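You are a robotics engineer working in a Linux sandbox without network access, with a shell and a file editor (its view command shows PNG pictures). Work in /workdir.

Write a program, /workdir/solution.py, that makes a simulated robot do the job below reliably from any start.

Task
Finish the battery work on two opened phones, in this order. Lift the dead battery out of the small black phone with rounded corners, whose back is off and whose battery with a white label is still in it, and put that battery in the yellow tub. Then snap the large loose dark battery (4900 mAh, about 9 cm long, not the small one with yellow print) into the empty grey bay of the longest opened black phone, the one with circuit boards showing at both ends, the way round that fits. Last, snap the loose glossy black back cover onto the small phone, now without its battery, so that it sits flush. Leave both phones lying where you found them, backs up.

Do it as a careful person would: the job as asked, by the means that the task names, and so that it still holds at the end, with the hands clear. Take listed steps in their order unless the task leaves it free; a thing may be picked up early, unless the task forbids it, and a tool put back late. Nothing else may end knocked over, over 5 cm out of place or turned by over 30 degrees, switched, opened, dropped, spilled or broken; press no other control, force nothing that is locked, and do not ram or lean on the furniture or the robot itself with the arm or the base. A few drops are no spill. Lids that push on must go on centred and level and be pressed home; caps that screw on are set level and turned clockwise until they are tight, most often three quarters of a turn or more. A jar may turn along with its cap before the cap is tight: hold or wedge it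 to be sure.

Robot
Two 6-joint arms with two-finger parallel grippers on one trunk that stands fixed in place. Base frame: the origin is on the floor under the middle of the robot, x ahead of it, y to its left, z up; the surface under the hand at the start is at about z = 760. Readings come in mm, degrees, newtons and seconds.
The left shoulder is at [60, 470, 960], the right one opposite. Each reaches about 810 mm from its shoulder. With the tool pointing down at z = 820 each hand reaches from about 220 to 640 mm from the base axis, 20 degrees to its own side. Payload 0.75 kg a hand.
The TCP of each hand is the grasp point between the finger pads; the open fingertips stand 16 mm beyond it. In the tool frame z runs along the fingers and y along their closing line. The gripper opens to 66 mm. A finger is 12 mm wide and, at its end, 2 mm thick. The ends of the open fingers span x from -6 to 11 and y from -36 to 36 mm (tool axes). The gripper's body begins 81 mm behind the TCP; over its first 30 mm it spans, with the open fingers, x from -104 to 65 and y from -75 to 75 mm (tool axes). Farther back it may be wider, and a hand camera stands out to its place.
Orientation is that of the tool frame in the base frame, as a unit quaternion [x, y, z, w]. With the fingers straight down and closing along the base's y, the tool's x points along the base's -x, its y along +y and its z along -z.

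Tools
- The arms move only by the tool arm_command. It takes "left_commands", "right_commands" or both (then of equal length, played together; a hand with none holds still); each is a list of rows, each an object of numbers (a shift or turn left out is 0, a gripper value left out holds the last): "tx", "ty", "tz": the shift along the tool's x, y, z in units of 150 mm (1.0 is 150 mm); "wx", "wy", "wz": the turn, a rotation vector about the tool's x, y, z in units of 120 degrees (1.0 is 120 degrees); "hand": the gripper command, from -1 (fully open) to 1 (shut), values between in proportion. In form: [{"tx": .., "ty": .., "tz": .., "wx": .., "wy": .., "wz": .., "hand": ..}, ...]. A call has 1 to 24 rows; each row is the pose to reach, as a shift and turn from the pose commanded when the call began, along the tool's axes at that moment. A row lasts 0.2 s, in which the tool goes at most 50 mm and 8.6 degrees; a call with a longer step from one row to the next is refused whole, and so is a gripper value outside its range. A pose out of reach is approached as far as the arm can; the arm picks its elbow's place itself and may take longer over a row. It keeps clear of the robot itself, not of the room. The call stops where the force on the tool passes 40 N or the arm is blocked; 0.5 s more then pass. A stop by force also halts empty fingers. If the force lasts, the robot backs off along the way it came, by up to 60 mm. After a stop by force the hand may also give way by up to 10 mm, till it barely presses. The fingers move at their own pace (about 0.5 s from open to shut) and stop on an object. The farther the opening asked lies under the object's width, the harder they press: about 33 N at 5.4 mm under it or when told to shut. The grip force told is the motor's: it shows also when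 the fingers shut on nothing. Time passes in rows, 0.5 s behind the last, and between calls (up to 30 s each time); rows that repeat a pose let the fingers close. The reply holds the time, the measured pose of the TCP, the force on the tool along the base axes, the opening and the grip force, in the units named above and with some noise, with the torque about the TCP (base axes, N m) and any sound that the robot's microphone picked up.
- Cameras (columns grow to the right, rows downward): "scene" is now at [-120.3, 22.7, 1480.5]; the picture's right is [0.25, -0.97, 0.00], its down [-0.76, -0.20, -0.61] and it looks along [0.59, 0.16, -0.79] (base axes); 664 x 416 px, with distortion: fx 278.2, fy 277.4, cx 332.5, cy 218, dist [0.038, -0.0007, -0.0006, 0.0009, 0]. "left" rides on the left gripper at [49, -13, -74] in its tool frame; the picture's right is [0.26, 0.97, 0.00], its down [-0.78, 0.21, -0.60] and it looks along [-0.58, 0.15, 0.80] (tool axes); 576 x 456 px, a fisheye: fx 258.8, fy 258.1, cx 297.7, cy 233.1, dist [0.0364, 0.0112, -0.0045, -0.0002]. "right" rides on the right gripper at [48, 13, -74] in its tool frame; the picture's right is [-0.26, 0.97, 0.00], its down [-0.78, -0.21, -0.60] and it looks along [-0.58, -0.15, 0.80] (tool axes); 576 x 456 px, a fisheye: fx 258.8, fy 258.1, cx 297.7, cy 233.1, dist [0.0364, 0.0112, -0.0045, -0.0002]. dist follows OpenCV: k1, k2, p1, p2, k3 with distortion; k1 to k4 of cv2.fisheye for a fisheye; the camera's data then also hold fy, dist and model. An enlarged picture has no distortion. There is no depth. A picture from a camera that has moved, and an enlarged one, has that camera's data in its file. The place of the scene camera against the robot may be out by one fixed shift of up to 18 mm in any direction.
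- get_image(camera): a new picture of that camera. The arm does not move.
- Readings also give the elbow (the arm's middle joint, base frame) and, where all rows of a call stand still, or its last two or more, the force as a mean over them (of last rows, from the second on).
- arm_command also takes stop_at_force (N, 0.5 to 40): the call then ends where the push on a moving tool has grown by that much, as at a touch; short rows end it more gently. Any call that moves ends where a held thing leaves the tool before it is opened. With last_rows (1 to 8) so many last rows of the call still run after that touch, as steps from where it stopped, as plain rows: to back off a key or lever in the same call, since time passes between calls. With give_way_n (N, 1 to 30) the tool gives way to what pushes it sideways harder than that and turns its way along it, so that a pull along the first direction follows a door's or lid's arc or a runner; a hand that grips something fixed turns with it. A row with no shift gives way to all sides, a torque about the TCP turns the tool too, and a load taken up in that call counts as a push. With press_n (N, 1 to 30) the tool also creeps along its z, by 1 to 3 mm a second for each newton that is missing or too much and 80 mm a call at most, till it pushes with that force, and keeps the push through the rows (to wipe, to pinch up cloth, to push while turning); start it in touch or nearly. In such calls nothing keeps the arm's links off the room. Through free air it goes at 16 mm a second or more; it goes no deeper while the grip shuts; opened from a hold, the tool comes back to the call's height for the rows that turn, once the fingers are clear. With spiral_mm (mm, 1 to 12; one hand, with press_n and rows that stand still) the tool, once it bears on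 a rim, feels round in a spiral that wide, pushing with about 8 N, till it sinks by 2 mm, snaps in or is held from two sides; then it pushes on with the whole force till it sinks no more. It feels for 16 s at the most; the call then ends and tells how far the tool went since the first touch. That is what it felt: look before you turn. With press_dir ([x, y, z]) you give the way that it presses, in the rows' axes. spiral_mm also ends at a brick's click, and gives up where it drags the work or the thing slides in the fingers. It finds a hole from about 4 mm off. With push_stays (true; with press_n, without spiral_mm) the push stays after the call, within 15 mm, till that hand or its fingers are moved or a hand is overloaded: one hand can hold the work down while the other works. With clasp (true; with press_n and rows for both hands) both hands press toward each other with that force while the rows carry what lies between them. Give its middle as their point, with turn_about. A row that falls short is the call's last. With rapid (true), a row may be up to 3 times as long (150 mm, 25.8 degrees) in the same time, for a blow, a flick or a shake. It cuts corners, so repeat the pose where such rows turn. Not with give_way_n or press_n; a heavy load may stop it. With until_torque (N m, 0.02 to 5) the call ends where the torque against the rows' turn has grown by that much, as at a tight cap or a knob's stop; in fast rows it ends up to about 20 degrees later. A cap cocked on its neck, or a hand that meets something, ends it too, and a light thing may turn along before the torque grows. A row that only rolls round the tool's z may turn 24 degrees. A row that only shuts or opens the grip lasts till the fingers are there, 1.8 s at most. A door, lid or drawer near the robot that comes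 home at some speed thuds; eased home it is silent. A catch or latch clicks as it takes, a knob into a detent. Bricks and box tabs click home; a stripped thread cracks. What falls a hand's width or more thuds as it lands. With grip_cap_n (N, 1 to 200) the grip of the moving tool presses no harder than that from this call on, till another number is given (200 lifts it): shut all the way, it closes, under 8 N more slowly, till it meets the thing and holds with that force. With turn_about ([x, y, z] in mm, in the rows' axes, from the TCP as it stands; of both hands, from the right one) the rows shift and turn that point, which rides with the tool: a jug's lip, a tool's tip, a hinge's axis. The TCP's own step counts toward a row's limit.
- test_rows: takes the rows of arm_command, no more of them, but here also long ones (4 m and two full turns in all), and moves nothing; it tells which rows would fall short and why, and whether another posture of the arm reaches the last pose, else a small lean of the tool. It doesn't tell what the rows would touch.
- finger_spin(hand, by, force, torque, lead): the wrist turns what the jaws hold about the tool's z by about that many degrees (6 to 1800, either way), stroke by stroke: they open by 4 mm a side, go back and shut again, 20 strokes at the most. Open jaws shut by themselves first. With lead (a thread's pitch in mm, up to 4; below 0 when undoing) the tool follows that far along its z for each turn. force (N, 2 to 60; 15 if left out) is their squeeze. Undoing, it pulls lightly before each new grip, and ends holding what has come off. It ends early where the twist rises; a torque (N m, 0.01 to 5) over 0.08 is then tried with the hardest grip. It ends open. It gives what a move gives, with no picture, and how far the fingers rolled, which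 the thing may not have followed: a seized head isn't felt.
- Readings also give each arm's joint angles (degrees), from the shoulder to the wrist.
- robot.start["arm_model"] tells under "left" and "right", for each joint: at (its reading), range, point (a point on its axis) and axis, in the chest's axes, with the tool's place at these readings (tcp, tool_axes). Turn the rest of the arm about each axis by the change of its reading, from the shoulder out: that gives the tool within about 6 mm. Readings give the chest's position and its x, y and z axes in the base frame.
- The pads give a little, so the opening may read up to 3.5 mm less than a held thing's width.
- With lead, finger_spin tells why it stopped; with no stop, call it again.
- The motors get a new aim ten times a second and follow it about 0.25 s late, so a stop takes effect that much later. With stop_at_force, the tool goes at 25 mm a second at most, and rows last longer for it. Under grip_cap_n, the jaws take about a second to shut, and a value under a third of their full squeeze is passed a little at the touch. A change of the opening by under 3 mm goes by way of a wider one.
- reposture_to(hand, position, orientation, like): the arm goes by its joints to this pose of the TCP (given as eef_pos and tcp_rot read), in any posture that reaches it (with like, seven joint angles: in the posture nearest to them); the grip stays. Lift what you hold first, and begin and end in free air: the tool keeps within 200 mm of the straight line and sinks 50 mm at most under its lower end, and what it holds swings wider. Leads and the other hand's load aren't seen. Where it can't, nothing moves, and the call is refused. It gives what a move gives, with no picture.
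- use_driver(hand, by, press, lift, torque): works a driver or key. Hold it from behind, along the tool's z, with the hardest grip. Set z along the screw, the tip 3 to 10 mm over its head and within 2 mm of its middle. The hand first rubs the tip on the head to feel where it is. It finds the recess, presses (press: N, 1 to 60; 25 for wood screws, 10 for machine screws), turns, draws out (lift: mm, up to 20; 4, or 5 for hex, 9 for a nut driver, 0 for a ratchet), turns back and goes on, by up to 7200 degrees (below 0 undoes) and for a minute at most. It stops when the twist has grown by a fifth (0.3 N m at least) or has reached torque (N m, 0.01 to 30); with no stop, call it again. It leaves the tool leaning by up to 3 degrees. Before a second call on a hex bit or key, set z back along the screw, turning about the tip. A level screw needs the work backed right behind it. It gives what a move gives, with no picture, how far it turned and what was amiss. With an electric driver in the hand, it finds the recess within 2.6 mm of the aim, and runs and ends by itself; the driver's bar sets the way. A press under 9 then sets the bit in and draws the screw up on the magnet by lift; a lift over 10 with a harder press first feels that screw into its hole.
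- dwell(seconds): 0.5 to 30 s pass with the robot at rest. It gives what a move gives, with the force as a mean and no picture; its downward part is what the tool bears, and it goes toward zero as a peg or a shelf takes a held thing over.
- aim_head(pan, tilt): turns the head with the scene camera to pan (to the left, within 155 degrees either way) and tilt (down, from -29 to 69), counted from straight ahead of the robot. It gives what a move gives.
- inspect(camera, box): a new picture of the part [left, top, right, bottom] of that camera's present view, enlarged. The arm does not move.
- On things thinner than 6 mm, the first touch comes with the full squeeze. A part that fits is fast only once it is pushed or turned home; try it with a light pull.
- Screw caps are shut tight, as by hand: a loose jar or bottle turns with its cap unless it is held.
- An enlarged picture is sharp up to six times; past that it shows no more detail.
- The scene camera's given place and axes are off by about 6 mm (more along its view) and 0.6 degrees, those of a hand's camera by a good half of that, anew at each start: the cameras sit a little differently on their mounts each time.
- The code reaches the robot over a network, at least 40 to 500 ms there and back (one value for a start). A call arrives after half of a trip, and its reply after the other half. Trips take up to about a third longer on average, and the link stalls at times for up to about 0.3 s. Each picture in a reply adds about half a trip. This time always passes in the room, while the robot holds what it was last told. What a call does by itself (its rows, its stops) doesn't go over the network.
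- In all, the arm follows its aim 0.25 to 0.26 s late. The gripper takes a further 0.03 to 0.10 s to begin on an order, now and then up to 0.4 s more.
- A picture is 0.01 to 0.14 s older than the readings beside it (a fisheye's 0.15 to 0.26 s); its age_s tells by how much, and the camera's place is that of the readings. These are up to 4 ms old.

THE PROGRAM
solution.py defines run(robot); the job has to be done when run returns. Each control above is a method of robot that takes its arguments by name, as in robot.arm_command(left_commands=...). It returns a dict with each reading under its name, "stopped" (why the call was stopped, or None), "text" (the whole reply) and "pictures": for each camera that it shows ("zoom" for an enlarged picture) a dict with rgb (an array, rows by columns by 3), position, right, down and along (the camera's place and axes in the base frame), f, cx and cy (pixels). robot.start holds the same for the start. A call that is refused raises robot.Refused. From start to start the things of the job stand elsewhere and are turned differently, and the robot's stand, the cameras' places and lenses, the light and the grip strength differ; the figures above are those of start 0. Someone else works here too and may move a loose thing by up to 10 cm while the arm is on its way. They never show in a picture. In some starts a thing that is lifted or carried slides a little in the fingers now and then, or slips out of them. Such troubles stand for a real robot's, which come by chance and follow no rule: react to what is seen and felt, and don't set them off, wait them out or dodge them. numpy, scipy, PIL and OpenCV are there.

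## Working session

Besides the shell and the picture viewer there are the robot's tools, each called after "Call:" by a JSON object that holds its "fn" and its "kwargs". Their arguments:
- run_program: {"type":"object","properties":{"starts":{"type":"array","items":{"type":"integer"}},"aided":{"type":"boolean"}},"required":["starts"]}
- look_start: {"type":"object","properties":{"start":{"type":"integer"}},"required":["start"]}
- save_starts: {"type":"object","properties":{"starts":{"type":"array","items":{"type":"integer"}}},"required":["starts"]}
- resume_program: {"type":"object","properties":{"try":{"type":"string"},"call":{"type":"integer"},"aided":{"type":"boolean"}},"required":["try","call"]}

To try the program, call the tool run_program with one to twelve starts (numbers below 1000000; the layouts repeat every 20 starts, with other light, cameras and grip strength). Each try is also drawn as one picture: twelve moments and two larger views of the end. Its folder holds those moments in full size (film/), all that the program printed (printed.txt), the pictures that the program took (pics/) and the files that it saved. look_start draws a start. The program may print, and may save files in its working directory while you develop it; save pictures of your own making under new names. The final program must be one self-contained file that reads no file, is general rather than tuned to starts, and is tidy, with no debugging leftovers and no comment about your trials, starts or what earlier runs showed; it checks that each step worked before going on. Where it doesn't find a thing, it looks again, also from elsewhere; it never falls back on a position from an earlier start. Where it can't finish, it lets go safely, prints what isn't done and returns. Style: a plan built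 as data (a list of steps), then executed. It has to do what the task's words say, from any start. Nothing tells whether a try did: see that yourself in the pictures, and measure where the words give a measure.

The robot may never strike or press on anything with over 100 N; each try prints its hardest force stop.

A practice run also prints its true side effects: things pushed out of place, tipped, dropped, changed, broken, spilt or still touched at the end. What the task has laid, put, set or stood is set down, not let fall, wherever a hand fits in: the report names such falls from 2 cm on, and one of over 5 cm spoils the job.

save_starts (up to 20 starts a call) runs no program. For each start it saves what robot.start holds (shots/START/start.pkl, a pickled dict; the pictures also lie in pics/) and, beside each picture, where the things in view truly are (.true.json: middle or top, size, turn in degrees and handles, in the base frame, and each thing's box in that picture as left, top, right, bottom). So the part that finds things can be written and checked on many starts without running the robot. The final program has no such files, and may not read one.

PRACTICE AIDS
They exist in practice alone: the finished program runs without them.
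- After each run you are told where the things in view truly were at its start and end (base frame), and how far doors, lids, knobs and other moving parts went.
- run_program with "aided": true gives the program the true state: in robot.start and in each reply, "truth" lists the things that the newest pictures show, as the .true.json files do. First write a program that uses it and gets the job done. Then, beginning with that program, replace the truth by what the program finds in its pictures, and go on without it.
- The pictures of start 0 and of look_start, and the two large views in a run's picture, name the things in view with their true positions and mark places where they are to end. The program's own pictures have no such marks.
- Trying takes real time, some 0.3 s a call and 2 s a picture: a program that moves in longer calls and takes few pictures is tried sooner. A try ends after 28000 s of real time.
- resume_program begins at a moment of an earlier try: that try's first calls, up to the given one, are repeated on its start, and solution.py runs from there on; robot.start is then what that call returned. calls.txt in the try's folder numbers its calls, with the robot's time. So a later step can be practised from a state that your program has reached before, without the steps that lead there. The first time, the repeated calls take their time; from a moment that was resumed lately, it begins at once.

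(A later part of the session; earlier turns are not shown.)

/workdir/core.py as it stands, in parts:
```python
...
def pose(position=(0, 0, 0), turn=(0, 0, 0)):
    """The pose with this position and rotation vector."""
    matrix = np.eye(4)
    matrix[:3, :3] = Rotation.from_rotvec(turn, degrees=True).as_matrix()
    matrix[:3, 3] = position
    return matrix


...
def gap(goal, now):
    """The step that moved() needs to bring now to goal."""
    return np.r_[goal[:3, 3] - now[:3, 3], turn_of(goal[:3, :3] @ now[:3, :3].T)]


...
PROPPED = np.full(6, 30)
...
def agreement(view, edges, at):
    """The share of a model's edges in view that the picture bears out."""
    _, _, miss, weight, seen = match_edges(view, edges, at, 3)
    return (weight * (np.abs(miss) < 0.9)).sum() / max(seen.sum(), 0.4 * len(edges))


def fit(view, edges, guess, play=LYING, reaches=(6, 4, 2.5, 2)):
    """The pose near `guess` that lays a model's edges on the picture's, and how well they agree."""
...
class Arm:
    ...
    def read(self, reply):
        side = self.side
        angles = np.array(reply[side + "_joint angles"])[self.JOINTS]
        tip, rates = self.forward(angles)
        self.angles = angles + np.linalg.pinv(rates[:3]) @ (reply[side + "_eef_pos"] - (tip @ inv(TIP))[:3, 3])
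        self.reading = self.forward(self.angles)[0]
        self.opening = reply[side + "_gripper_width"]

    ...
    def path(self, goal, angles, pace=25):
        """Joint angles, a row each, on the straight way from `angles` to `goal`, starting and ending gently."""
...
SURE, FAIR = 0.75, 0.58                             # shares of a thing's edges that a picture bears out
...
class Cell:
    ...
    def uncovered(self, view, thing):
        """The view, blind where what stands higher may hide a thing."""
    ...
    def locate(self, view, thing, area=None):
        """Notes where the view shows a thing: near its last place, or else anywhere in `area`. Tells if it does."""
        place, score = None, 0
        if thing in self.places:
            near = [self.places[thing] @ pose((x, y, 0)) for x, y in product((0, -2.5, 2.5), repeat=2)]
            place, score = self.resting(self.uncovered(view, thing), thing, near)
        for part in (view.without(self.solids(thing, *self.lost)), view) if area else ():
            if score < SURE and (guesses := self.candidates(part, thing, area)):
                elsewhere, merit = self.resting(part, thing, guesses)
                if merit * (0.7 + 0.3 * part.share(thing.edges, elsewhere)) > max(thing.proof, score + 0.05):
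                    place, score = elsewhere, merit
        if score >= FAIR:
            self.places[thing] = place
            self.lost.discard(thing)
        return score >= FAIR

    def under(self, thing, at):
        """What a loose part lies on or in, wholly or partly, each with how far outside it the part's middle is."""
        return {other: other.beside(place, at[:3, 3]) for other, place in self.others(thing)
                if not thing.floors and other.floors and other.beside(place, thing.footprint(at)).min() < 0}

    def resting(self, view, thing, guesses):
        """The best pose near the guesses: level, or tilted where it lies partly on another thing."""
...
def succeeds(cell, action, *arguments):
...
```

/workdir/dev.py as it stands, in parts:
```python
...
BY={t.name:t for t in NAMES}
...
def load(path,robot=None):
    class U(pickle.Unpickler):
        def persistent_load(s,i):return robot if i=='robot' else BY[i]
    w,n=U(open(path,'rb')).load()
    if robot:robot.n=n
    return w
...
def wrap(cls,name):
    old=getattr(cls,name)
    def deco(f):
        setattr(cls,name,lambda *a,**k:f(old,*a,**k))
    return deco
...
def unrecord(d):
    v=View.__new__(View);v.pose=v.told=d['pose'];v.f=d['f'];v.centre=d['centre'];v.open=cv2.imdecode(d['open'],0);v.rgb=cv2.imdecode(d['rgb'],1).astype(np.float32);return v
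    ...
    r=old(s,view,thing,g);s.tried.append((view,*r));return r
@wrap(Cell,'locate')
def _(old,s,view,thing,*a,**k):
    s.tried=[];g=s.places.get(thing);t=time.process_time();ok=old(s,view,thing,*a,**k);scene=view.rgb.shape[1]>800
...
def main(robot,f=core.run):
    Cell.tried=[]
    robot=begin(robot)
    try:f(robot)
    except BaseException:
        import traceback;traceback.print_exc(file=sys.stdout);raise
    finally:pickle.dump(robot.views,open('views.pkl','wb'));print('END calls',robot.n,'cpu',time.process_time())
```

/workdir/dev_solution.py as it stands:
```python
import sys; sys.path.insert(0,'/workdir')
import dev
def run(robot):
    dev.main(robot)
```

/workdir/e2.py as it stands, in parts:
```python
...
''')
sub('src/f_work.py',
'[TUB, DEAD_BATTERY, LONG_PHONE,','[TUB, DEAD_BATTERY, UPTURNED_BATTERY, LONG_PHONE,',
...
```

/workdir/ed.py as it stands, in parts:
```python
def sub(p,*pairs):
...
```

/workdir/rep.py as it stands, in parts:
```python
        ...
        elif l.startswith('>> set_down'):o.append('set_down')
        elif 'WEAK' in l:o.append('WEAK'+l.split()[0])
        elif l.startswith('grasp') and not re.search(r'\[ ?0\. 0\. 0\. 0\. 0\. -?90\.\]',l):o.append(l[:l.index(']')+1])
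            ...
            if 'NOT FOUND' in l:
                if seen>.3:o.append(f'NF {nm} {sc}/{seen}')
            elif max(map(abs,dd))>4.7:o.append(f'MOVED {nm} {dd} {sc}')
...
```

```bash
cd /workdir; python3 - <<'E'
from ed import sub
sub('src/f_work.py',
'''        place, score = None, 0
        if thing in self.places:
            near = [self.places[thing] @ pose((x, y, 0)) for x, y in product((0, -2.5, 2.5), repeat=2)]
            place, score = self.resting(self.uncovered(view, thing), thing, near)
''','''        place, score = self.track(self.uncovered(view, thing), thing) if thing in self.places else (None, 0)
''',
'''    def under(self, thing, at):
''','''    def track(self, view, thing):
        """The best pose near a thing's last one. Over a bare patch of bench, the camera's pose may be a little out."""
        near = [self.places[thing] @ pose((x, y, 0)) for x, y in product((0, -2.5, 2.5), repeat=2)]
        place, score = self.resting(view, thing, near)
        if score < SURE:
            at, merit = fit(view, thing.edges, place, PROPPED, (12, 8, 6, 4, 3, 2))
            if merit > max(score + 0.12, SURE) and norm(gap(at, place)) < 7:
                return at, merit
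        return place, score

    def under(self, thing, at):
''')
sub('dev.py','''@wrap(Cell,'locate')
''','''@wrap(Cell,'track')
def _(old,s,view,thing):
    r=old(s,view,thing)
    if r[1]>s.tried[-1][2]:print('     REFIT',thing.name,'%.2f %.2f'%(s.tried[-1][2],r[1]),gap(r[0],s.tried[-1][1]))
    s.tried[-1]=(view,*r);return r
@wrap(Cell,'locate')
''')
sub('rep.py',"        elif 'WEAK' in l","        elif l.startswith('REFIT'):o.append(l[:l.index('[')])\n        elif 'WEAK' in l",
"if seen>.3:","if seen>.3 and 'upturned' not in nm:")
E
sh build.sh; awk 'length>120' core.py; cat drop_test2.py; cat > solution.py <<'E'
import sys; sys.path.insert(0,'/workdir')
import dev, core
def run(robot):
    def f(r):
        cell,job=dev.load('/workdir/runs/059_start211/cp112.pkl',r)
        for _ in range(4):
            done=core.succeeds(cell,core.snap_in,job);core.succeeds(cell,core.clear_hands)
            if done:break
    dev.main(robot,f)
E
```

```text
"""Practice only: lets the large battery and the cover fall on their way, to try the recovery."""
import dev, core, numpy as np
from core import *
S=dict(on=False,n=0);LEFT={NEW_BATTERY:2,COVER:4}
rng=None
@dev.wrap(core,'lay_on_seat')
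def _(old,cell,arm,job):
    S.update(on=LEFT[job.part]>0,n=rng.integers(6,48))
    try:return old(cell,arm,job)
    finally:S['on']=False
@dev.wrap(Arm,'call')
def _(old,s,rows):
    if S['on'] and s.load and 'tx' in rows[0]:
        if S['n']<len(rows):
            i=S['n'];rows=[dict(r) for r in (rows+rows[-1:])[:i+2]];rows[i]['hand']=-1;r=rows[-1]
            c=s.command@inv(TIP)@pose([r[k]*150 for k in('tx','ty','tz')],[r[k]*120 for k in('wx','wy','wz')])@TIP
            old(s,rows[-24:]);s.command=c;S['on']=False;LEFT[s.load]-=1
            print('TESTDROP');s.robot.get_image(camera=s.side);s.robot.tr(s.load)
            s.move(raised(s.tip,15))
            raise Trouble('test drop')
        S['n']-=len(rows)
    return old(s,rows)
def run(robot):
    global rng
    rng=np.random.default_rng(int(abs(sum(robot.start['left_eef_pos']))*10))
    dev.main(robot)
```

Call:
{"fn": "resume_program", "kwargs": {"try": "059_start211", "call": 112, "aided": true}}

```text
start 211: the program ran to its end; ended at 270 s after 60 calls; force stops 0; side effects: none; picture: runs/060_start211/film.png
truly, at the start (base frame, mm): black smartphone middle [410.0, 100.0, 762.0], turned -90.0 degrees; old phone battery middle [398.0, 100.0, 766.0], turned -90.0 degrees; yellow dead cell tub middle [370.0, -40.0, 790.0], turned -90.0 degrees; opened smartphone middle [405.0, -259.0, 764.0], turned -39.0 degrees; black back cover middle [270.0, 120.0, 763.0], turned 0.0 degrees; large phone battery middle [260.0, -200.0, 762.0], turned 0.0 degrees; steel screw tray middle [525.0, 170.0, 766.0], turned -86.0 degrees; white phone frame middle [577.0, -270.0, 764.0], turned -63.0 degrees; red socket switch middle [550.0, 353.0, 798.0], turned to -12.0 degrees (shut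 -12.0, open 12.0); white tablet middle [639.0, -75.0, 773.0], turned -95.0 degrees; black tablet middle [652.0, -85.0, 764.0], turned -93.0 degrees; main circuit board middle [590.0, -419.0, 761.0], turned -91.0 degrees
truly, at the end (base frame, mm): black smartphone middle [410.0, 98.0, 762.0], turned -91.0 degrees; old phone battery middle [367.0, -51.0, 764.0], turned -91.0 degrees; yellow dead cell tub middle [370.0, -40.0, 790.0], turned -90.0 degrees; opened smartphone middle [405.0, -260.0, 764.0], turned -39.0 degrees; large phone battery middle [396.0, -267.0, 765.0], turned -39.0 degrees; red socket switch middle [550.0, 353.0, 798.0], turned to -12.0 degrees (shut -12.0, open 12.0); main circuit board middle [590.0, -419.0, 761.0], turned -91.0 degrees; white phone frame middle [577.0, -270.0, 764.0], turned -63.0 degrees; black back cover middle [410.0, 98.0, 767.0], turned -91.0 degrees; steel screw tray middle [525.0, 170.0, 766.0], turned -86.0 degrees; toothbrush middle [630.0, -450.0, 768.0], turned 86.0 degrees
truly, parts that move: red socket switch turns from -12 (shut) to 12 (open) degrees: -12 at the start, -12 to -12 on the way, -12 at the end; tweezer leg turns from 0 (shut) to 3 (open) degrees: -0 at the start, -0 to -0 on the way, -0 at the end
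```

```bash
cd /workdir; python3 rep.py 060; grep -E "REFIT|release|Trouble|hold" runs/060_start211/out.txt; cp dev_solution.py solution.py
```

```text
060_start211 MOVED S back [-5.2, 2.1, -0.0, -0.4] 0.88 | REFIT back cover 0.66 0.87  | NF H back 0.5/0.99 | Trouble: the back cover does not show where it was | REFIT back cover 0.61 0.88  | REFIT back cover 0.49 0.89  | 166'snap' | END calls 172 cpu 5.962579778
     REFIT back cover 0.66 0.87 [ 0.93  0.26 -1.11 -0.41  0.03 -0.06]
Trouble: the back cover does not show where it was
     REFIT back cover 0.61 0.88 [ 1.19  0.28 -1.33 -0.21  0.01 -0.05]
     REFIT back cover 0.49 0.89 [ 3.96 -0.33 -2.37  0.41  1.69  1.84]
     hold back cover [ -1.71   0.16  -0.91   0.12   0.79 -89.9 ] score 0.78
     hold back cover [ -1.7    0.36  -1.07   0.24   0.66 -90.07] score 0.84
     hold back cover [ -1.69   0.41  -1.13   0.29   0.65 -90.11] score 0.87
     hold back cover [ -1.7    0.38  -0.99   0.39   0.69 -89.95] score 0.85
  release at [ 0.13 -0.1  -0.33 -0.02 -0.11  0.13]
```

Call:
{"fn": "run_program", "kwargs": {"starts": [240,241,242,243,244,245,246,247,248,249], "aided": true}}

```text
start 240: the program ran to its end; ended at 276 s after 161 calls; force stops 0; side effects: none; picture: runs/061_start240/film.png
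truly, at the start (base frame, mm): black smartphone middle [460.0, 150.0, 762.0], turned -90.0 degrees; old phone battery middle [448.0, 150.0, 766.0], turned -90.0 degrees; yellow dead cell tub middle [420.0, 10.0, 790.0], turned -90.0 degrees; opened smartphone middle [461.0, -190.0, 764.0], turned -157.0 degrees; large phone battery middle [310.0, -150.0, 762.0], turned 0.0 degrees; black back cover middle [320.0, 170.0, 763.0], turned 0.0 degrees; steel screw tray middle [575.0, 220.0, 766.0], turned -86.0 degrees
truly, at the end (base frame, mm): black smartphone middle [456.0, 151.0, 762.0], turned -89.0 degrees; old phone battery middle [417.0, 4.0, 764.0], turned 90.0 degrees; yellow dead cell tub middle [420.0, 10.0, 790.0], turned -90.0 degrees; opened smartphone middle [460.0, -191.0, 764.0], turned -157.0 degrees; red socket switch middle [600.0, 403.0, 798.0], turned to -12.0 degrees (shut -12.0, open 12.0); large phone battery middle [457.0, -180.0, 765.0], turned -157.0 degrees; black back cover middle [456.0, 151.0, 767.0], turned -90.0 degrees; steel screw tray middle [575.0, 220.0, 766.0], turned -86.0 degrees; main circuit board middle [640.0, -369.0, 761.0], turned -91.0 degrees
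truly, parts that move: red socket switch turns from -12 (shut) to 12 (open) degrees: -12 at the start, -12 to -12 on the way, -12 at the end; tweezer leg turns from 0 (shut) to 3 (open) degrees: -0 at the start, -0 to -0 on the way, -0 at the end

start 241: the program ran to its end; ended at 262 s after 168 calls; force stops 0; side effects: none; picture: runs/061_start241/film.png
truly, at the start (base frame, mm): black smartphone middle [410.0, 100.0, 762.0], turned -90.0 degrees; old phone battery middle [398.0, 100.0, 766.0], turned -90.0 degrees; yellow dead cell tub middle [370.0, -40.0, 790.0], turned -90.0 degrees; opened smartphone middle [387.0, -238.0, 764.0], turned 114.0 degrees; black back cover middle [270.0, 120.0, 763.0], turned 0.0 degrees; large phone battery middle [260.0, -200.0, 762.0], turned 0.0 degrees; white phone frame middle [577.0, -269.0, 764.0], turned -63.0 degrees; steel screw tray middle [525.0, 170.0, 766.0], turned -86.0 degrees; white tablet middle [639.0, -74.0, 773.0], turned -95.0 degrees; main circuit board middle [591.0, -418.0, 761.0], turned -91.0 degrees; black tablet middle [652.0, -84.0, 764.0], turned -93.0 degrees
truly, at the end (base frame, mm): black smartphone middle [410.0, 101.0, 762.0], turned -91.0 degrees; old phone battery middle [371.0, -50.0, 764.0], turned -89.0 degrees; yellow dead cell tub middle [371.0, -41.0, 790.0], turned -90.0 degrees; opened smartphone middle [408.0, -305.0, 764.0], turned 107.0 degrees; large phone battery middle [419.0, -304.0, 765.0], turned 107.0 degrees; red socket switch middle [550.0, 353.0, 798.0], turned to -12.0 degrees (shut -12.0, open 12.0); main circuit board middle [591.0, -418.0, 761.0], turned -91.0 degrees; white phone frame middle [577.0, -269.0, 764.0],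 turned -63.0 degrees; black back cover middle [410.0, 101.0, 767.0], turned -91.0 degrees; steel screw tray middle [525.0, 170.0, 766.0], turned -86.0 degrees; toothbrush middle [630.0, -450.0, 768.0], turned 86.0 degrees
truly, parts that move: red socket switch turns from -12 (shut) to 12 (open) degrees: -12 at the start, -12 to -12 on the way, -12 at the end; silver screwdriver swivel cap turns from 0 (shut) to 360 (open) degrees: -0 at the start, -0 to -0 on the way, -0 at the end; tweezer leg turns from 0 (shut) to 3 (open) degrees: -0 at the start, -0 to -0 on the way, -0 at the end

start 242: the program ran to its end; ended at 231 s after 152 calls; force stops 0; side effects: none; picture: runs/061_start242/film.png
truly, at the start (base frame, mm): black smartphone middle [410.0, 150.0, 762.0], turned -90.0 degrees; old phone battery middle [398.0, 150.0, 766.0], turned -90.0 degrees; yellow dead cell tub middle [370.0, 10.0, 790.0], turned -90.0 degrees; opened smartphone middle [378.0, -164.0, 764.0], turned 36.0 degrees; large phone battery middle [260.0, -150.0, 762.0], turned 0.0 degrees; black back cover middle [270.0, 170.0, 763.0], turned 0.0 degrees; steel screw tray middle [525.0, 220.0, 766.0], turned -86.0 degrees; red socket switch middle [550.0, 403.0, 798.0], turned to -12.0 degrees (shut -12.0, open 12.0); white phone frame middle [577.0, -219.0, 764.0], turned -63.0 degrees; white tablet middle [639.0, -24.0, 773.0], turned -95.0 degrees; black tablet middle [652.0, -34.0, 764.0], turned -93.0 degrees; main circuit board middle [591.0, -368.0, 761.0], turned -91.0 degrees
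truly, at the end (base frame, mm): black smartphone middle [410.0, 149.0, 762.0], turned -90.0 degrees; old phone battery middle [374.0, 10.0, 764.0], turned -90.0 degrees; yellow dead cell tub middle [370.0, 10.0, 790.0], turned -90.0 degrees; opened smartphone middle [378.0, -164.0, 764.0], turned 36.0 degrees; red socket switch middle [550.0, 403.0, 798.0], turned to -12.0 degrees (shut -12.0, open 12.0); large phone battery middle [383.0, -174.0, 765.0], turned 36.0 degrees; black back cover middle [410.0, 149.0, 767.0], turned -91.0 degrees; steel screw tray middle [525.0, 220.0, 766.0], turned -86.0 degrees; main circuit board middle [591.0, -368.0, 761.0], turned -91.0 degrees; toothbrush middle [630.0, -400.0, 768.0], turned 86.0 degrees; white phone frame middle [577.0, -219.0, 764.0], turned -63.0 degrees; small charging plug middle [627.0, -534.0, 763.0], turned 123.0 degrees; charging port board middle [659.0, -417.0, 761.0], turned -112.0 degrees
truly, parts that move: red socket switch turns from -12 (shut) to 12 (open) degrees: -12 at the start, -12 to -12 on the way, -12 at the end; side power key slides from 0 (shut) to 0 (open) mm: -0 at the start, -0 to -0 on the way, -0 at the end; tweezer leg turns from 0 (shut) to 3 (open) degrees: -0 at the start, -0 to -0 on the way, -0 at the end

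start 243: the program ran to its end; ended at 270 s after 165 calls; force stops 0; side effects: none; picture: runs/061_start243/film.png
truly, at the start (base frame, mm): black smartphone middle [460.0, 150.0, 762.0], turned -90.0 degrees; old phone battery middle [448.0, 150.0, 766.0], turned -90.0 degrees; yellow dead cell tub middle [420.0, 10.0, 790.0], turned -90.0 degrees; opened smartphone middle [408.0, -192.0, 764.0], turned 168.0 degrees; large phone battery middle [310.0, -150.0, 762.0], turned 0.0 degrees; black back cover middle [320.0, 170.0, 763.0], turned 0.0 degrees; steel screw tray middle [575.0, 220.0, 766.0], turned -86.0 degrees; white phone frame middle [627.0, -219.0, 764.0], turned -63.0 degrees; white tablet middle [689.0, -24.0, 773.0], turned -95.0 degrees; black tablet middle [702.0, -34.0, 764.0], turned -93.0 degrees
truly, at the end (base frame, mm): black smartphone middle [458.0, 152.0, 762.0], turned -90.0 degrees; old phone battery middle [415.0, 3.0, 764.0], turned -90.0 degrees; yellow dead cell tub middle [420.0, 10.0, 790.0], turned -90.0 degrees; opened smartphone middle [408.0, -192.0, 764.0], turned 168.0 degrees; large phone battery middle [412.0, -182.0, 765.0], turned 168.0 degrees; red socket switch middle [600.0, 403.0, 798.0], turned to -12.0 degrees (shut -12.0, open 12.0); black back cover middle [458.0, 152.0, 767.0], turned -90.0 degrees; steel screw tray middle [575.0, 220.0, 766.0], turned -86.0 degrees; main circuit board middle [641.0, -368.0, 761.0], turned -91.0 degrees
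truly, parts that move: red socket switch turns from -12 (shut) to 12 (open) degrees: -12 at the start, -12 to -12 on the way, -12 at the end; tweezer leg turns from 0 (shut) to 3 (open) degrees: -0 at the start, -0 to -0 on the way, -0 at the end

start 244: the program ran to its end; ended at 184 s after 124 calls; force stops 0; side effects: none; picture: runs/061_start244/film.png
truly, at the start (base frame, mm): black smartphone middle [410.0, 150.0, 762.0], turned -90.0 degrees; old phone battery middle [398.0, 150.0, 766.0], turned -90.0 degrees; yellow dead cell tub middle [370.0, 10.0, 790.0], turned -90.0 degrees; opened smartphone middle [392.0, -221.0, 764.0], turned -51.0 degrees; large phone battery middle [260.0, -150.0, 762.0], turned 0.0 degrees; black back cover middle [270.0, 170.0, 763.0], turned 0.0 degrees; white phone frame middle [577.0, -220.0, 764.0], turned -63.0 degrees; steel screw tray middle [525.0, 220.0, 766.0], turned -86.0 degrees; white tablet middle [639.0, -25.0, 773.0], turned -95.0 degrees; black tablet middle [652.0, -35.0, 764.0], turned -93.0 degrees; main circuit board middle [590.0, -369.0, 761.0], turned -91.0 degrees; red socket switch middle [550.0, 403.0, 798.0], turned to -12.0 degrees (shut -12.0, open 12.0)
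truly, at the end (base frame, mm): black smartphone middle [410.0, 150.0, 762.0], turned -90.0 degrees; old phone battery middle [364.0, 10.0, 764.0], turned -90.0 degrees; yellow dead cell tub middle [370.0, 10.0, 790.0], turned -90.0 degrees; opened smartphone middle [392.0, -221.0, 764.0], turned -51.0 degrees; large phone battery middle [382.0, -227.0, 765.0], turned -51.0 degrees; red socket switch middle [550.0, 403.0, 798.0], turned to -12.0 degrees (shut -12.0, open 12.0); black back cover middle [410.0, 150.0, 767.0], turned -91.0 degrees; steel screw tray middle [525.0, 220.0, 766.0], turned -86.0 degrees; main circuit board middle [590.0, -369.0, 761.0], turned -91.0 degrees; toothbrush middle [630.0, -400.0, 768.0], turned 86.0 degrees; white phone frame middle [577.0, -220.0, 764.0], turned -63.0 degrees
truly, parts that move: red socket switch turns from -12 (shut) to 12 (open) degrees: -12 at the start, -12 to -12 on the way, -12 at the end; side power key slides from 0 (shut) to 0 (open) mm: -0 at the start, -0 to -0 on the way, -0 at the end; tweezer leg turns from 0 (shut) to 3 (open) degrees: -0 at the start, -0 to -0 on the way, -0 at the end

start 245: the program ran to its end; ended at 219 s after 135 calls; force stops 0; side effects: none; picture: runs/061_start245/film.png
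truly, at the start (base frame, mm): black smartphone middle [410.0, 50.0, 762.0], turned -90.0 degrees; old phone battery middle [398.0, 50.0, 766.0], turned -90.0 degrees; yellow dead cell tub middle [370.0, -90.0, 790.0], turned -90.0 degrees; opened smartphone middle [398.0, -337.0, 764.0], turned 95.0 degrees; black back cover middle [270.0, 70.0, 763.0], turned 0.0 degrees; steel screw tray middle [525.0, 120.0, 766.0], turned -86.0 degrees; large phone battery middle [260.0, -250.0, 762.0], turned 0.0 degrees; red socket switch middle [550.0, 303.0, 798.0], turned to -12.0 degrees (shut -12.0, open 12.0); white phone frame middle [577.0, -320.0, 764.0], turned -63.0 degrees; white tablet middle [639.0, -125.0, 773.0], turned -95.0 degrees; black tablet middle [652.0, -135.0, 764.0], turned -93.0 degrees
truly, at the end (base frame, mm): black smartphone middle [412.0, 51.0, 762.0], turned -91.0 degrees; old phone battery middle [371.0, -107.0, 764.0], turned -88.0 degrees; yellow dead cell tub middle [371.0, -90.0, 790.0], turned -90.0 degrees; opened smartphone middle [398.0, -335.0, 764.0], turned 95.0 degrees; large phone battery middle [409.0, -336.0, 765.0], turned 95.0 degrees; red socket switch middle [550.0, 303.0, 798.0], turned to -12.0 degrees (shut -12.0, open 12.0); white phone frame middle [577.0, -320.0, 764.0], turned -63.0 degrees; main circuit board middle [590.0, -469.0, 761.0], turned -91.0 degrees; toothbrush middle [630.0, -500.0, 768.0], turned 86.0 degrees; repaired blue phone middle [665.0, 430.0, 764.0], turned -12.0 degrees; steel screw tray middle [525.0, 120.0, 766.0], turned -86.0 degrees
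truly, parts that move: red socket switch turns from -12 (shut) to 12 (open) degrees: -12 at the start, -12 to -12 on the way, -12 at the end; tweezer leg turns from 0 (shut) to 3 (open) degrees: -0 at the start, -0 to -0 on the way, -0 at the end

start 246: the program ran to its end; ended at 277 s after 166 calls; force stops 0; side effects: none; picture: runs/061_start246/film.png
truly, at the start (base frame, mm): black smartphone middle [460.0, 150.0, 762.0], turned -90.0 degrees; old phone battery middle [448.0, 150.0, 766.0], turned -90.0 degrees; yellow dead cell tub middle [420.0, 10.0, 790.0], turned -90.0 degrees; opened smartphone middle [439.0, -262.0, 764.0], turned -124.0 degrees; large phone battery middle [310.0, -150.0, 762.0], turned 0.0 degrees; black back cover middle [320.0, 170.0, 763.0], turned 0.0 degrees; steel screw tray middle [575.0, 220.0, 766.0], turned -86.0 degrees; white phone frame middle [627.0, -219.0, 764.0], turned -63.0 degrees
truly, at the end (base frame, mm): black smartphone middle [458.0, 151.0, 762.0], turned -92.0 degrees; old phone battery middle [426.0, 7.0, 764.0], turned -90.0 degrees; yellow dead cell tub middle [420.0, 10.0, 790.0], turned -90.0 degrees; opened smartphone middle [440.0, -263.0, 764.0], turned -124.0 degrees; large phone battery middle [432.0, -255.0, 765.0], turned -124.0 degrees; red socket switch middle [600.0, 403.0, 798.0], turned to -12.0 degrees (shut -12.0, open 12.0); black back cover middle [458.0, 151.0, 767.0], turned -92.0 degrees; steel screw tray middle [575.0, 220.0, 766.0], turned -86.0 degrees; main circuit board middle [641.0, -368.0, 761.0], turned -91.0 degrees
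truly, parts that move: red socket switch turns from -12 (shut) to 12 (open) degrees: -12 at the start, -12 to -12 on the way, -12 at the end; tweezer leg turns from 0 (shut) to 3 (open) degrees: -0 at the start, -0 to -0 on the way, -0 at the end

start 247: the program ran to its end; ended at 220 s after 128 calls; force stops 0; side effects: none; picture: runs/061_start247/film.png
truly, at the start (base frame, mm): black smartphone middle [410.0, 100.0, 762.0], turned -90.0 degrees; old phone battery middle [398.0, 100.0, 766.0], turned -90.0 degrees; yellow dead cell tub middle [370.0, -40.0, 790.0], turned -90.0 degrees; opened smartphone middle [348.0, -303.0, 764.0], turned 13.0 degrees; black back cover middle [270.0, 120.0, 763.0], turned 0.0 degrees; steel screw tray middle [525.0, 170.0, 766.0], turned -86.0 degrees; large phone battery middle [260.0, -200.0, 762.0], turned 0.0 degrees; red socket switch middle [550.0, 353.0, 798.0], turned to -12.0 degrees (shut -12.0, open 12.0); white tablet middle [639.0, -74.0, 773.0], turned -95.0 degrees; black tablet middle [652.0, -84.0, 764.0], turned -93.0 degrees
truly, at the end (base frame, mm): black smartphone middle [409.0, 100.0, 762.0], turned -90.0 degrees; old phone battery middle [368.0, -48.0, 764.0], turned -91.0 degrees; yellow dead cell tub middle [370.0, -40.0, 790.0], turned -90.0 degrees; opened smartphone middle [348.0, -303.0, 764.0], turned 13.0 degrees; large phone battery middle [349.0, -314.0, 765.0], turned 13.0 degrees; red socket switch middle [550.0, 353.0, 798.0], turned to -12.0 degrees (shut -12.0, open 12.0); main circuit board middle [591.0, -418.0, 761.0], turned -91.0 degrees; white phone frame middle [577.0, -269.0, 764.0], turned -63.0 degrees; black back cover middle [409.0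, 100.0, 767.0], turned -90.0 degrees; steel screw tray middle [525.0, 170.0, 766.0], turned -86.0 degrees; toothbrush middle [630.0, -450.0, 768.0], turned 86.0 degrees
truly, parts that move: red socket switch turns from -12 (shut) to 12 (open) degrees: -12 at the start, -12 to -12 on the way, -12 at the end; tweezer leg turns from 0 (shut) to 3 (open) degrees: -0 at the start, -0 to -0 on the way, -0 at the end

start 248: the program ran to its end; ended at 201 s after 124 calls; force stops 0; side effects: none; picture: runs/061_start248/film.png
truly, at the start (base frame, mm): black smartphone middle [410.0, 100.0, 762.0], turned -90.0 degrees; old phone battery middle [398.0, 100.0, 766.0], turned -90.0 degrees; yellow dead cell tub middle [370.0, -40.0, 790.0], turned -90.0 degrees; opened smartphone middle [343.0, -314.0, 764.0], turned -67.0 degrees; black back cover middle [270.0, 120.0, 763.0], turned 0.0 degrees; steel screw tray middle [525.0, 170.0, 766.0], turned -86.0 degrees; large phone battery middle [260.0, -200.0, 762.0], turned 0.0 degrees; red socket switch middle [550.0, 353.0, 798.0], turned to -12.0 degrees (shut -12.0, open 12.0); white phone frame middle [577.0, -270.0, 764.0], turned -63.0 degrees; white tablet middle [639.0, -75.0, 773.0], turned -95.0 degrees; black tablet middle [652.0, -85.0, 764.0], turned -93.0 degrees; main circuit board middle [590.0, -419.0, 761.0], turned -91.0 degrees
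truly, at the end (base frame, mm): black smartphone middle [410.0, 101.0, 762.0], turned -91.0 degrees; old phone battery middle [372.0, -48.0, 764.0], turned -90.0 degrees; yellow dead cell tub middle [370.0, -40.0, 790.0], turned -90.0 degrees; opened smartphone middle [343.0, -314.0, 764.0], turned -67.0 degrees; large phone battery middle [332.0, -317.0, 765.0], turned -67.0 degrees; red socket switch middle [550.0, 353.0, 798.0], turned to -12.0 degrees (shut -12.0, open 12.0); main circuit board middle [590.0, -419.0, 761.0], turned -91.0 degrees; white phone frame middle [577.0, -270.0, 764.0], turned -63.0 degrees; toothbrush middle [630.0, -450.0, 768.0], turned 86.0 degrees; steel screw tray middle [525.0, 170.0, 766.0], turned -86.0 degrees; black back cover middle [410.0, 101.0, 767.0], turned -91.0 degrees; charging port board middle [659.0, -467.0, 761.0], turned -112.0 degrees
truly, parts that move: red socket switch turns from -12 (shut) to 12 (open) degrees: -12 at the start, -12 to -12 on the way, -12 at the end; tweezer leg turns from 0 (shut) to 3 (open) degrees: -0 at the start, -0 to -0 on the way, -0 at the end

start 249: the program ran to its end; ended at 358 s after 205 calls; force stops 0; side effects: none; picture: runs/061_start249/film.png
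truly, at the start (base frame, mm): black smartphone middle [460.0, 100.0, 762.0], turned -90.0 degrees; old phone battery middle [448.0, 100.0, 766.0], turned -90.0 degrees; yellow dead cell tub middle [420.0, -40.0, 790.0], turned -90.0 degrees; opened smartphone middle [430.0, -311.0, 764.0], turned -163.0 degrees; black back cover middle [320.0, 120.0, 763.0], turned 0.0 degrees; large phone battery middle [310.0, -200.0, 762.0], turned 0.0 degrees; steel screw tray middle [575.0, 170.0, 766.0], turned -86.0 degrees; white phone frame middle [627.0, -270.0, 764.0], turned -63.0 degrees; red socket switch middle [600.0, 353.0, 798.0], turned to -12.0 degrees (shut -12.0, open 12.0)
truly, at the end (base frame, mm): black smartphone middle [460.0, 99.0, 762.0], turned -90.0 degrees; old phone battery middle [416.0, -66.0, 764.0], turned 0.0 degrees; yellow dead cell tub middle [420.0, -40.0, 790.0], turned -90.0 degrees; opened smartphone middle [430.0, -311.0, 764.0], turned -163.0 degrees; large phone battery middle [428.0, -300.0, 765.0], turned -163.0 degrees; red socket switch middle [600.0, 353.0, 798.0], turned to -12.0 degrees (shut -12.0, open 12.0); black back cover middle [460.0, 99.0, 767.0], turned -91.0 degrees; main circuit board middle [640.0, -419.0, 761.0], turned -91.0 degrees; steel screw tray middle [575.0, 170.0, 766.0], turned -86.0 degrees; white phone frame middle [627.0, -270.0, 764.0], turned -63.0 degrees
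truly, parts that move: red socket switch turns from -12 (shut) to 12 (open) degrees: -12 at the start, -12 to -12 on the way, -12 at the end
```

```bash
cd /workdir; python3 rep.py 061 | cut -c1-800; cat > t18.py <<'E'
import pickle,glob,sys
from dev import *
for f in('runs/059_start211/views.pkl','runs/060_start211/views.pkl'):
    prev=None
    for d in pickle.load(open(f,'rb')):
        if d['kind']=='hold' or d['thing']!='back cover':continue
        v=unrecord(d);t=BY[d['thing']];s=agreement(v,t.edges,d['at'])
        if s<FAIR:print(d['n'],'%.2f'%s,['%.2f'%fit(v,t.edges,g,PROPPED,r)[1] for g in(d['at'],prev) for r in((12,8,6,4,3,2),(16,12,8,8,6,4,3,2),(12,12,12,8,6,4,3,2))])
        prev=d['at']
E
python3 t18.py
```

```text
061_start240 DONE | 26'pop' | SLIP30 | NF S dead 0.57/1.0 | DONE | 113'snap' | DONE | 155'snap' | DONE | END calls 161 cpu 31.940350243
061_start241 DONE | 28'pop' | DONE | NF H long 0.47/0.44 | Trouble: the long phone does not show where it was | set_down | MOVED S long [22.2, -67.1, 0.0, -6.9] 0.82 | SLIP95 | 115'snap' | DONE | 162'snap' | DONE | END calls 168 cpu 34.949894405
061_start242 DONE | 26'pop' | DONE | SLIP60 | MOVED S large [-17.6, 4.5, 6.8, -2.6] 1.0 | 107'snap' | DONE | 146'snap' | DONE | END calls 152 cpu 35.094318448
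061_start243 DONE | 24'pop' | DONE | REFIT long phone 0.71 0.85  | 83'snap' | DONE | SLIP110 | MOVED S back [-8.0, -1.5, 0.0, 4.4] 0.91 | grasp left [ 0. 36.6 0. 0. 0. 90. ] | grasp left [ 0. 36.6 0. 0. 0. 90. ] | REFIT back cover 0.73 0.90  | REFIT back cover 0.66 0.83  | lowhold back0.66 | lowhold back0.65 | 159'snap' | DONE | END calls 165 cpu 30.503496639
061_start244 DONE | 24'pop' | REFIT yellow tub 0.74 1.00  | DONE | 74'snap' | DONE | 118'snap' | DONE | END calls 124 cpu 21.385446863
061_start245 DONE | 31'pop' | DONE | 90'snap' | DONE | 129'snap' | DONE | END calls 135 cpu 27.156199569
061_start246 DONE | 24'pop' | DONE | SLIP59 | MOVED S large [-4.1, 2.2, 7.1, -3.4] 0.99 | 107'snap' | DONE | 160'snap' | DONE | END calls 166 cpu 28.875266166
061_start247 DONE | 25'pop' | DONE | 78'snap' | DONE | 122'snap' | DONE | END calls 128 cpu 25.779126145
061_start248 DONE | 25'pop' | DONE | 78'snap' | DONE | 118'snap' | DONE | END calls 124 cpu 26.501749463
061_start249 DONE | 24'pop' | SLIP28 | grasp left [0. 0. 0. 0. 0. 0.] | grasp left [0. 0. 0. 0. 0. 0.] | SLIP61 | NF S dead 0.59/1.0 | DONE | 116'snap' | DONE | SLIP144 | MOVED S back [-9.3, -5.5, -0.0, 6.0] 0.88 | grasp left [ 0. 36.6 2.5 0. 0. 90. ] | low H back 0.63 | grasp left [ -0. -36.6 2.5 0. 0. 90. ] | 199'snap' | DONE | END calls 205 cpu 41.608200793
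135 0.54 ['0.90', '0.89', '0.89', '0.89', '0.89', '0.89']
155 0.50 ['0.90', '0.90', '0.89', '0.89', '0.89', '0.89']
172 0.56 ['0.89', '0.89', '0.89', '0.89', '0.90', '0.89']
189 0.56 ['0.89', '0.89', '0.89', '0.89', '0.89', '0.89']
208 0.50 ['0.68', '0.90', '0.90', '0.91', '0.91', '0.90']
221 0.57 ['0.88', '0.88', '0.88', '0.88', '0.88', '0.88']
238 0.55 ['0.90', '0.90', '0.90', '0.90', '0.90', '0.90']
128 0.50 ['0.58', '0.89', '0.88', '0.89', '0.89', '0.89']
```

```bash
cd /workdir; python3 - <<'E'
from ed import sub
sub('src/f_work.py','PROPPED, (12, 8, 6, 4, 3, 2))','PROPPED, (16, 12, 8, 8, 6, 4, 3, 2))')
E
sh build.sh; awk 'length>120' core.py; cp core.py solution.py; python3 - <<'E'
import ast,re,collections
s=open('/workdir/solution.py').read();t=ast.parse(s)
names=collections.Counter(re.findall(r'[A-Za-z_]\w*',s))
for n in ast.walk(t):
    if isinstance(n,(ast.FunctionDef,ast.ClassDef)) and names[n.name]<2:print('unused',n.name)
    if isinstance(n,ast.Name) and isinstance(n.ctx,ast.Store) and names[n.id]<2:print('unused var',n.id)
    if isinstance(n,ast.alias) and names[(n.asname or n.name)]<2:print('unused import',n.name)
print(len(s.splitlines()),[w for w in('truth','open(','pickle','print(') if w in s])
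E
grep -n "print(" solution.py; tail -c 100 solution.py | od -c | tail -3
```

```text
1321 ['print(']
321:    def footprint(self, at):
798:                if not thing.floors and other.floors and other.beside(place, thing.footprint(at)).min() < 0}
938:        return np.vstack([points, arm.load.footprint(arm.hold)]) if arm.load else points
1306:        print(f"Trouble: {trouble}")
1319:            print("Not done: " + "; ".join(step[0] for step in plan[number:]))
1321:        print(f"Done: {text}")
0000120   n   t   (   f   "   D   o   n   e   :       {   t   e   x   t
0000140   }   "   )  \n
0000144
```

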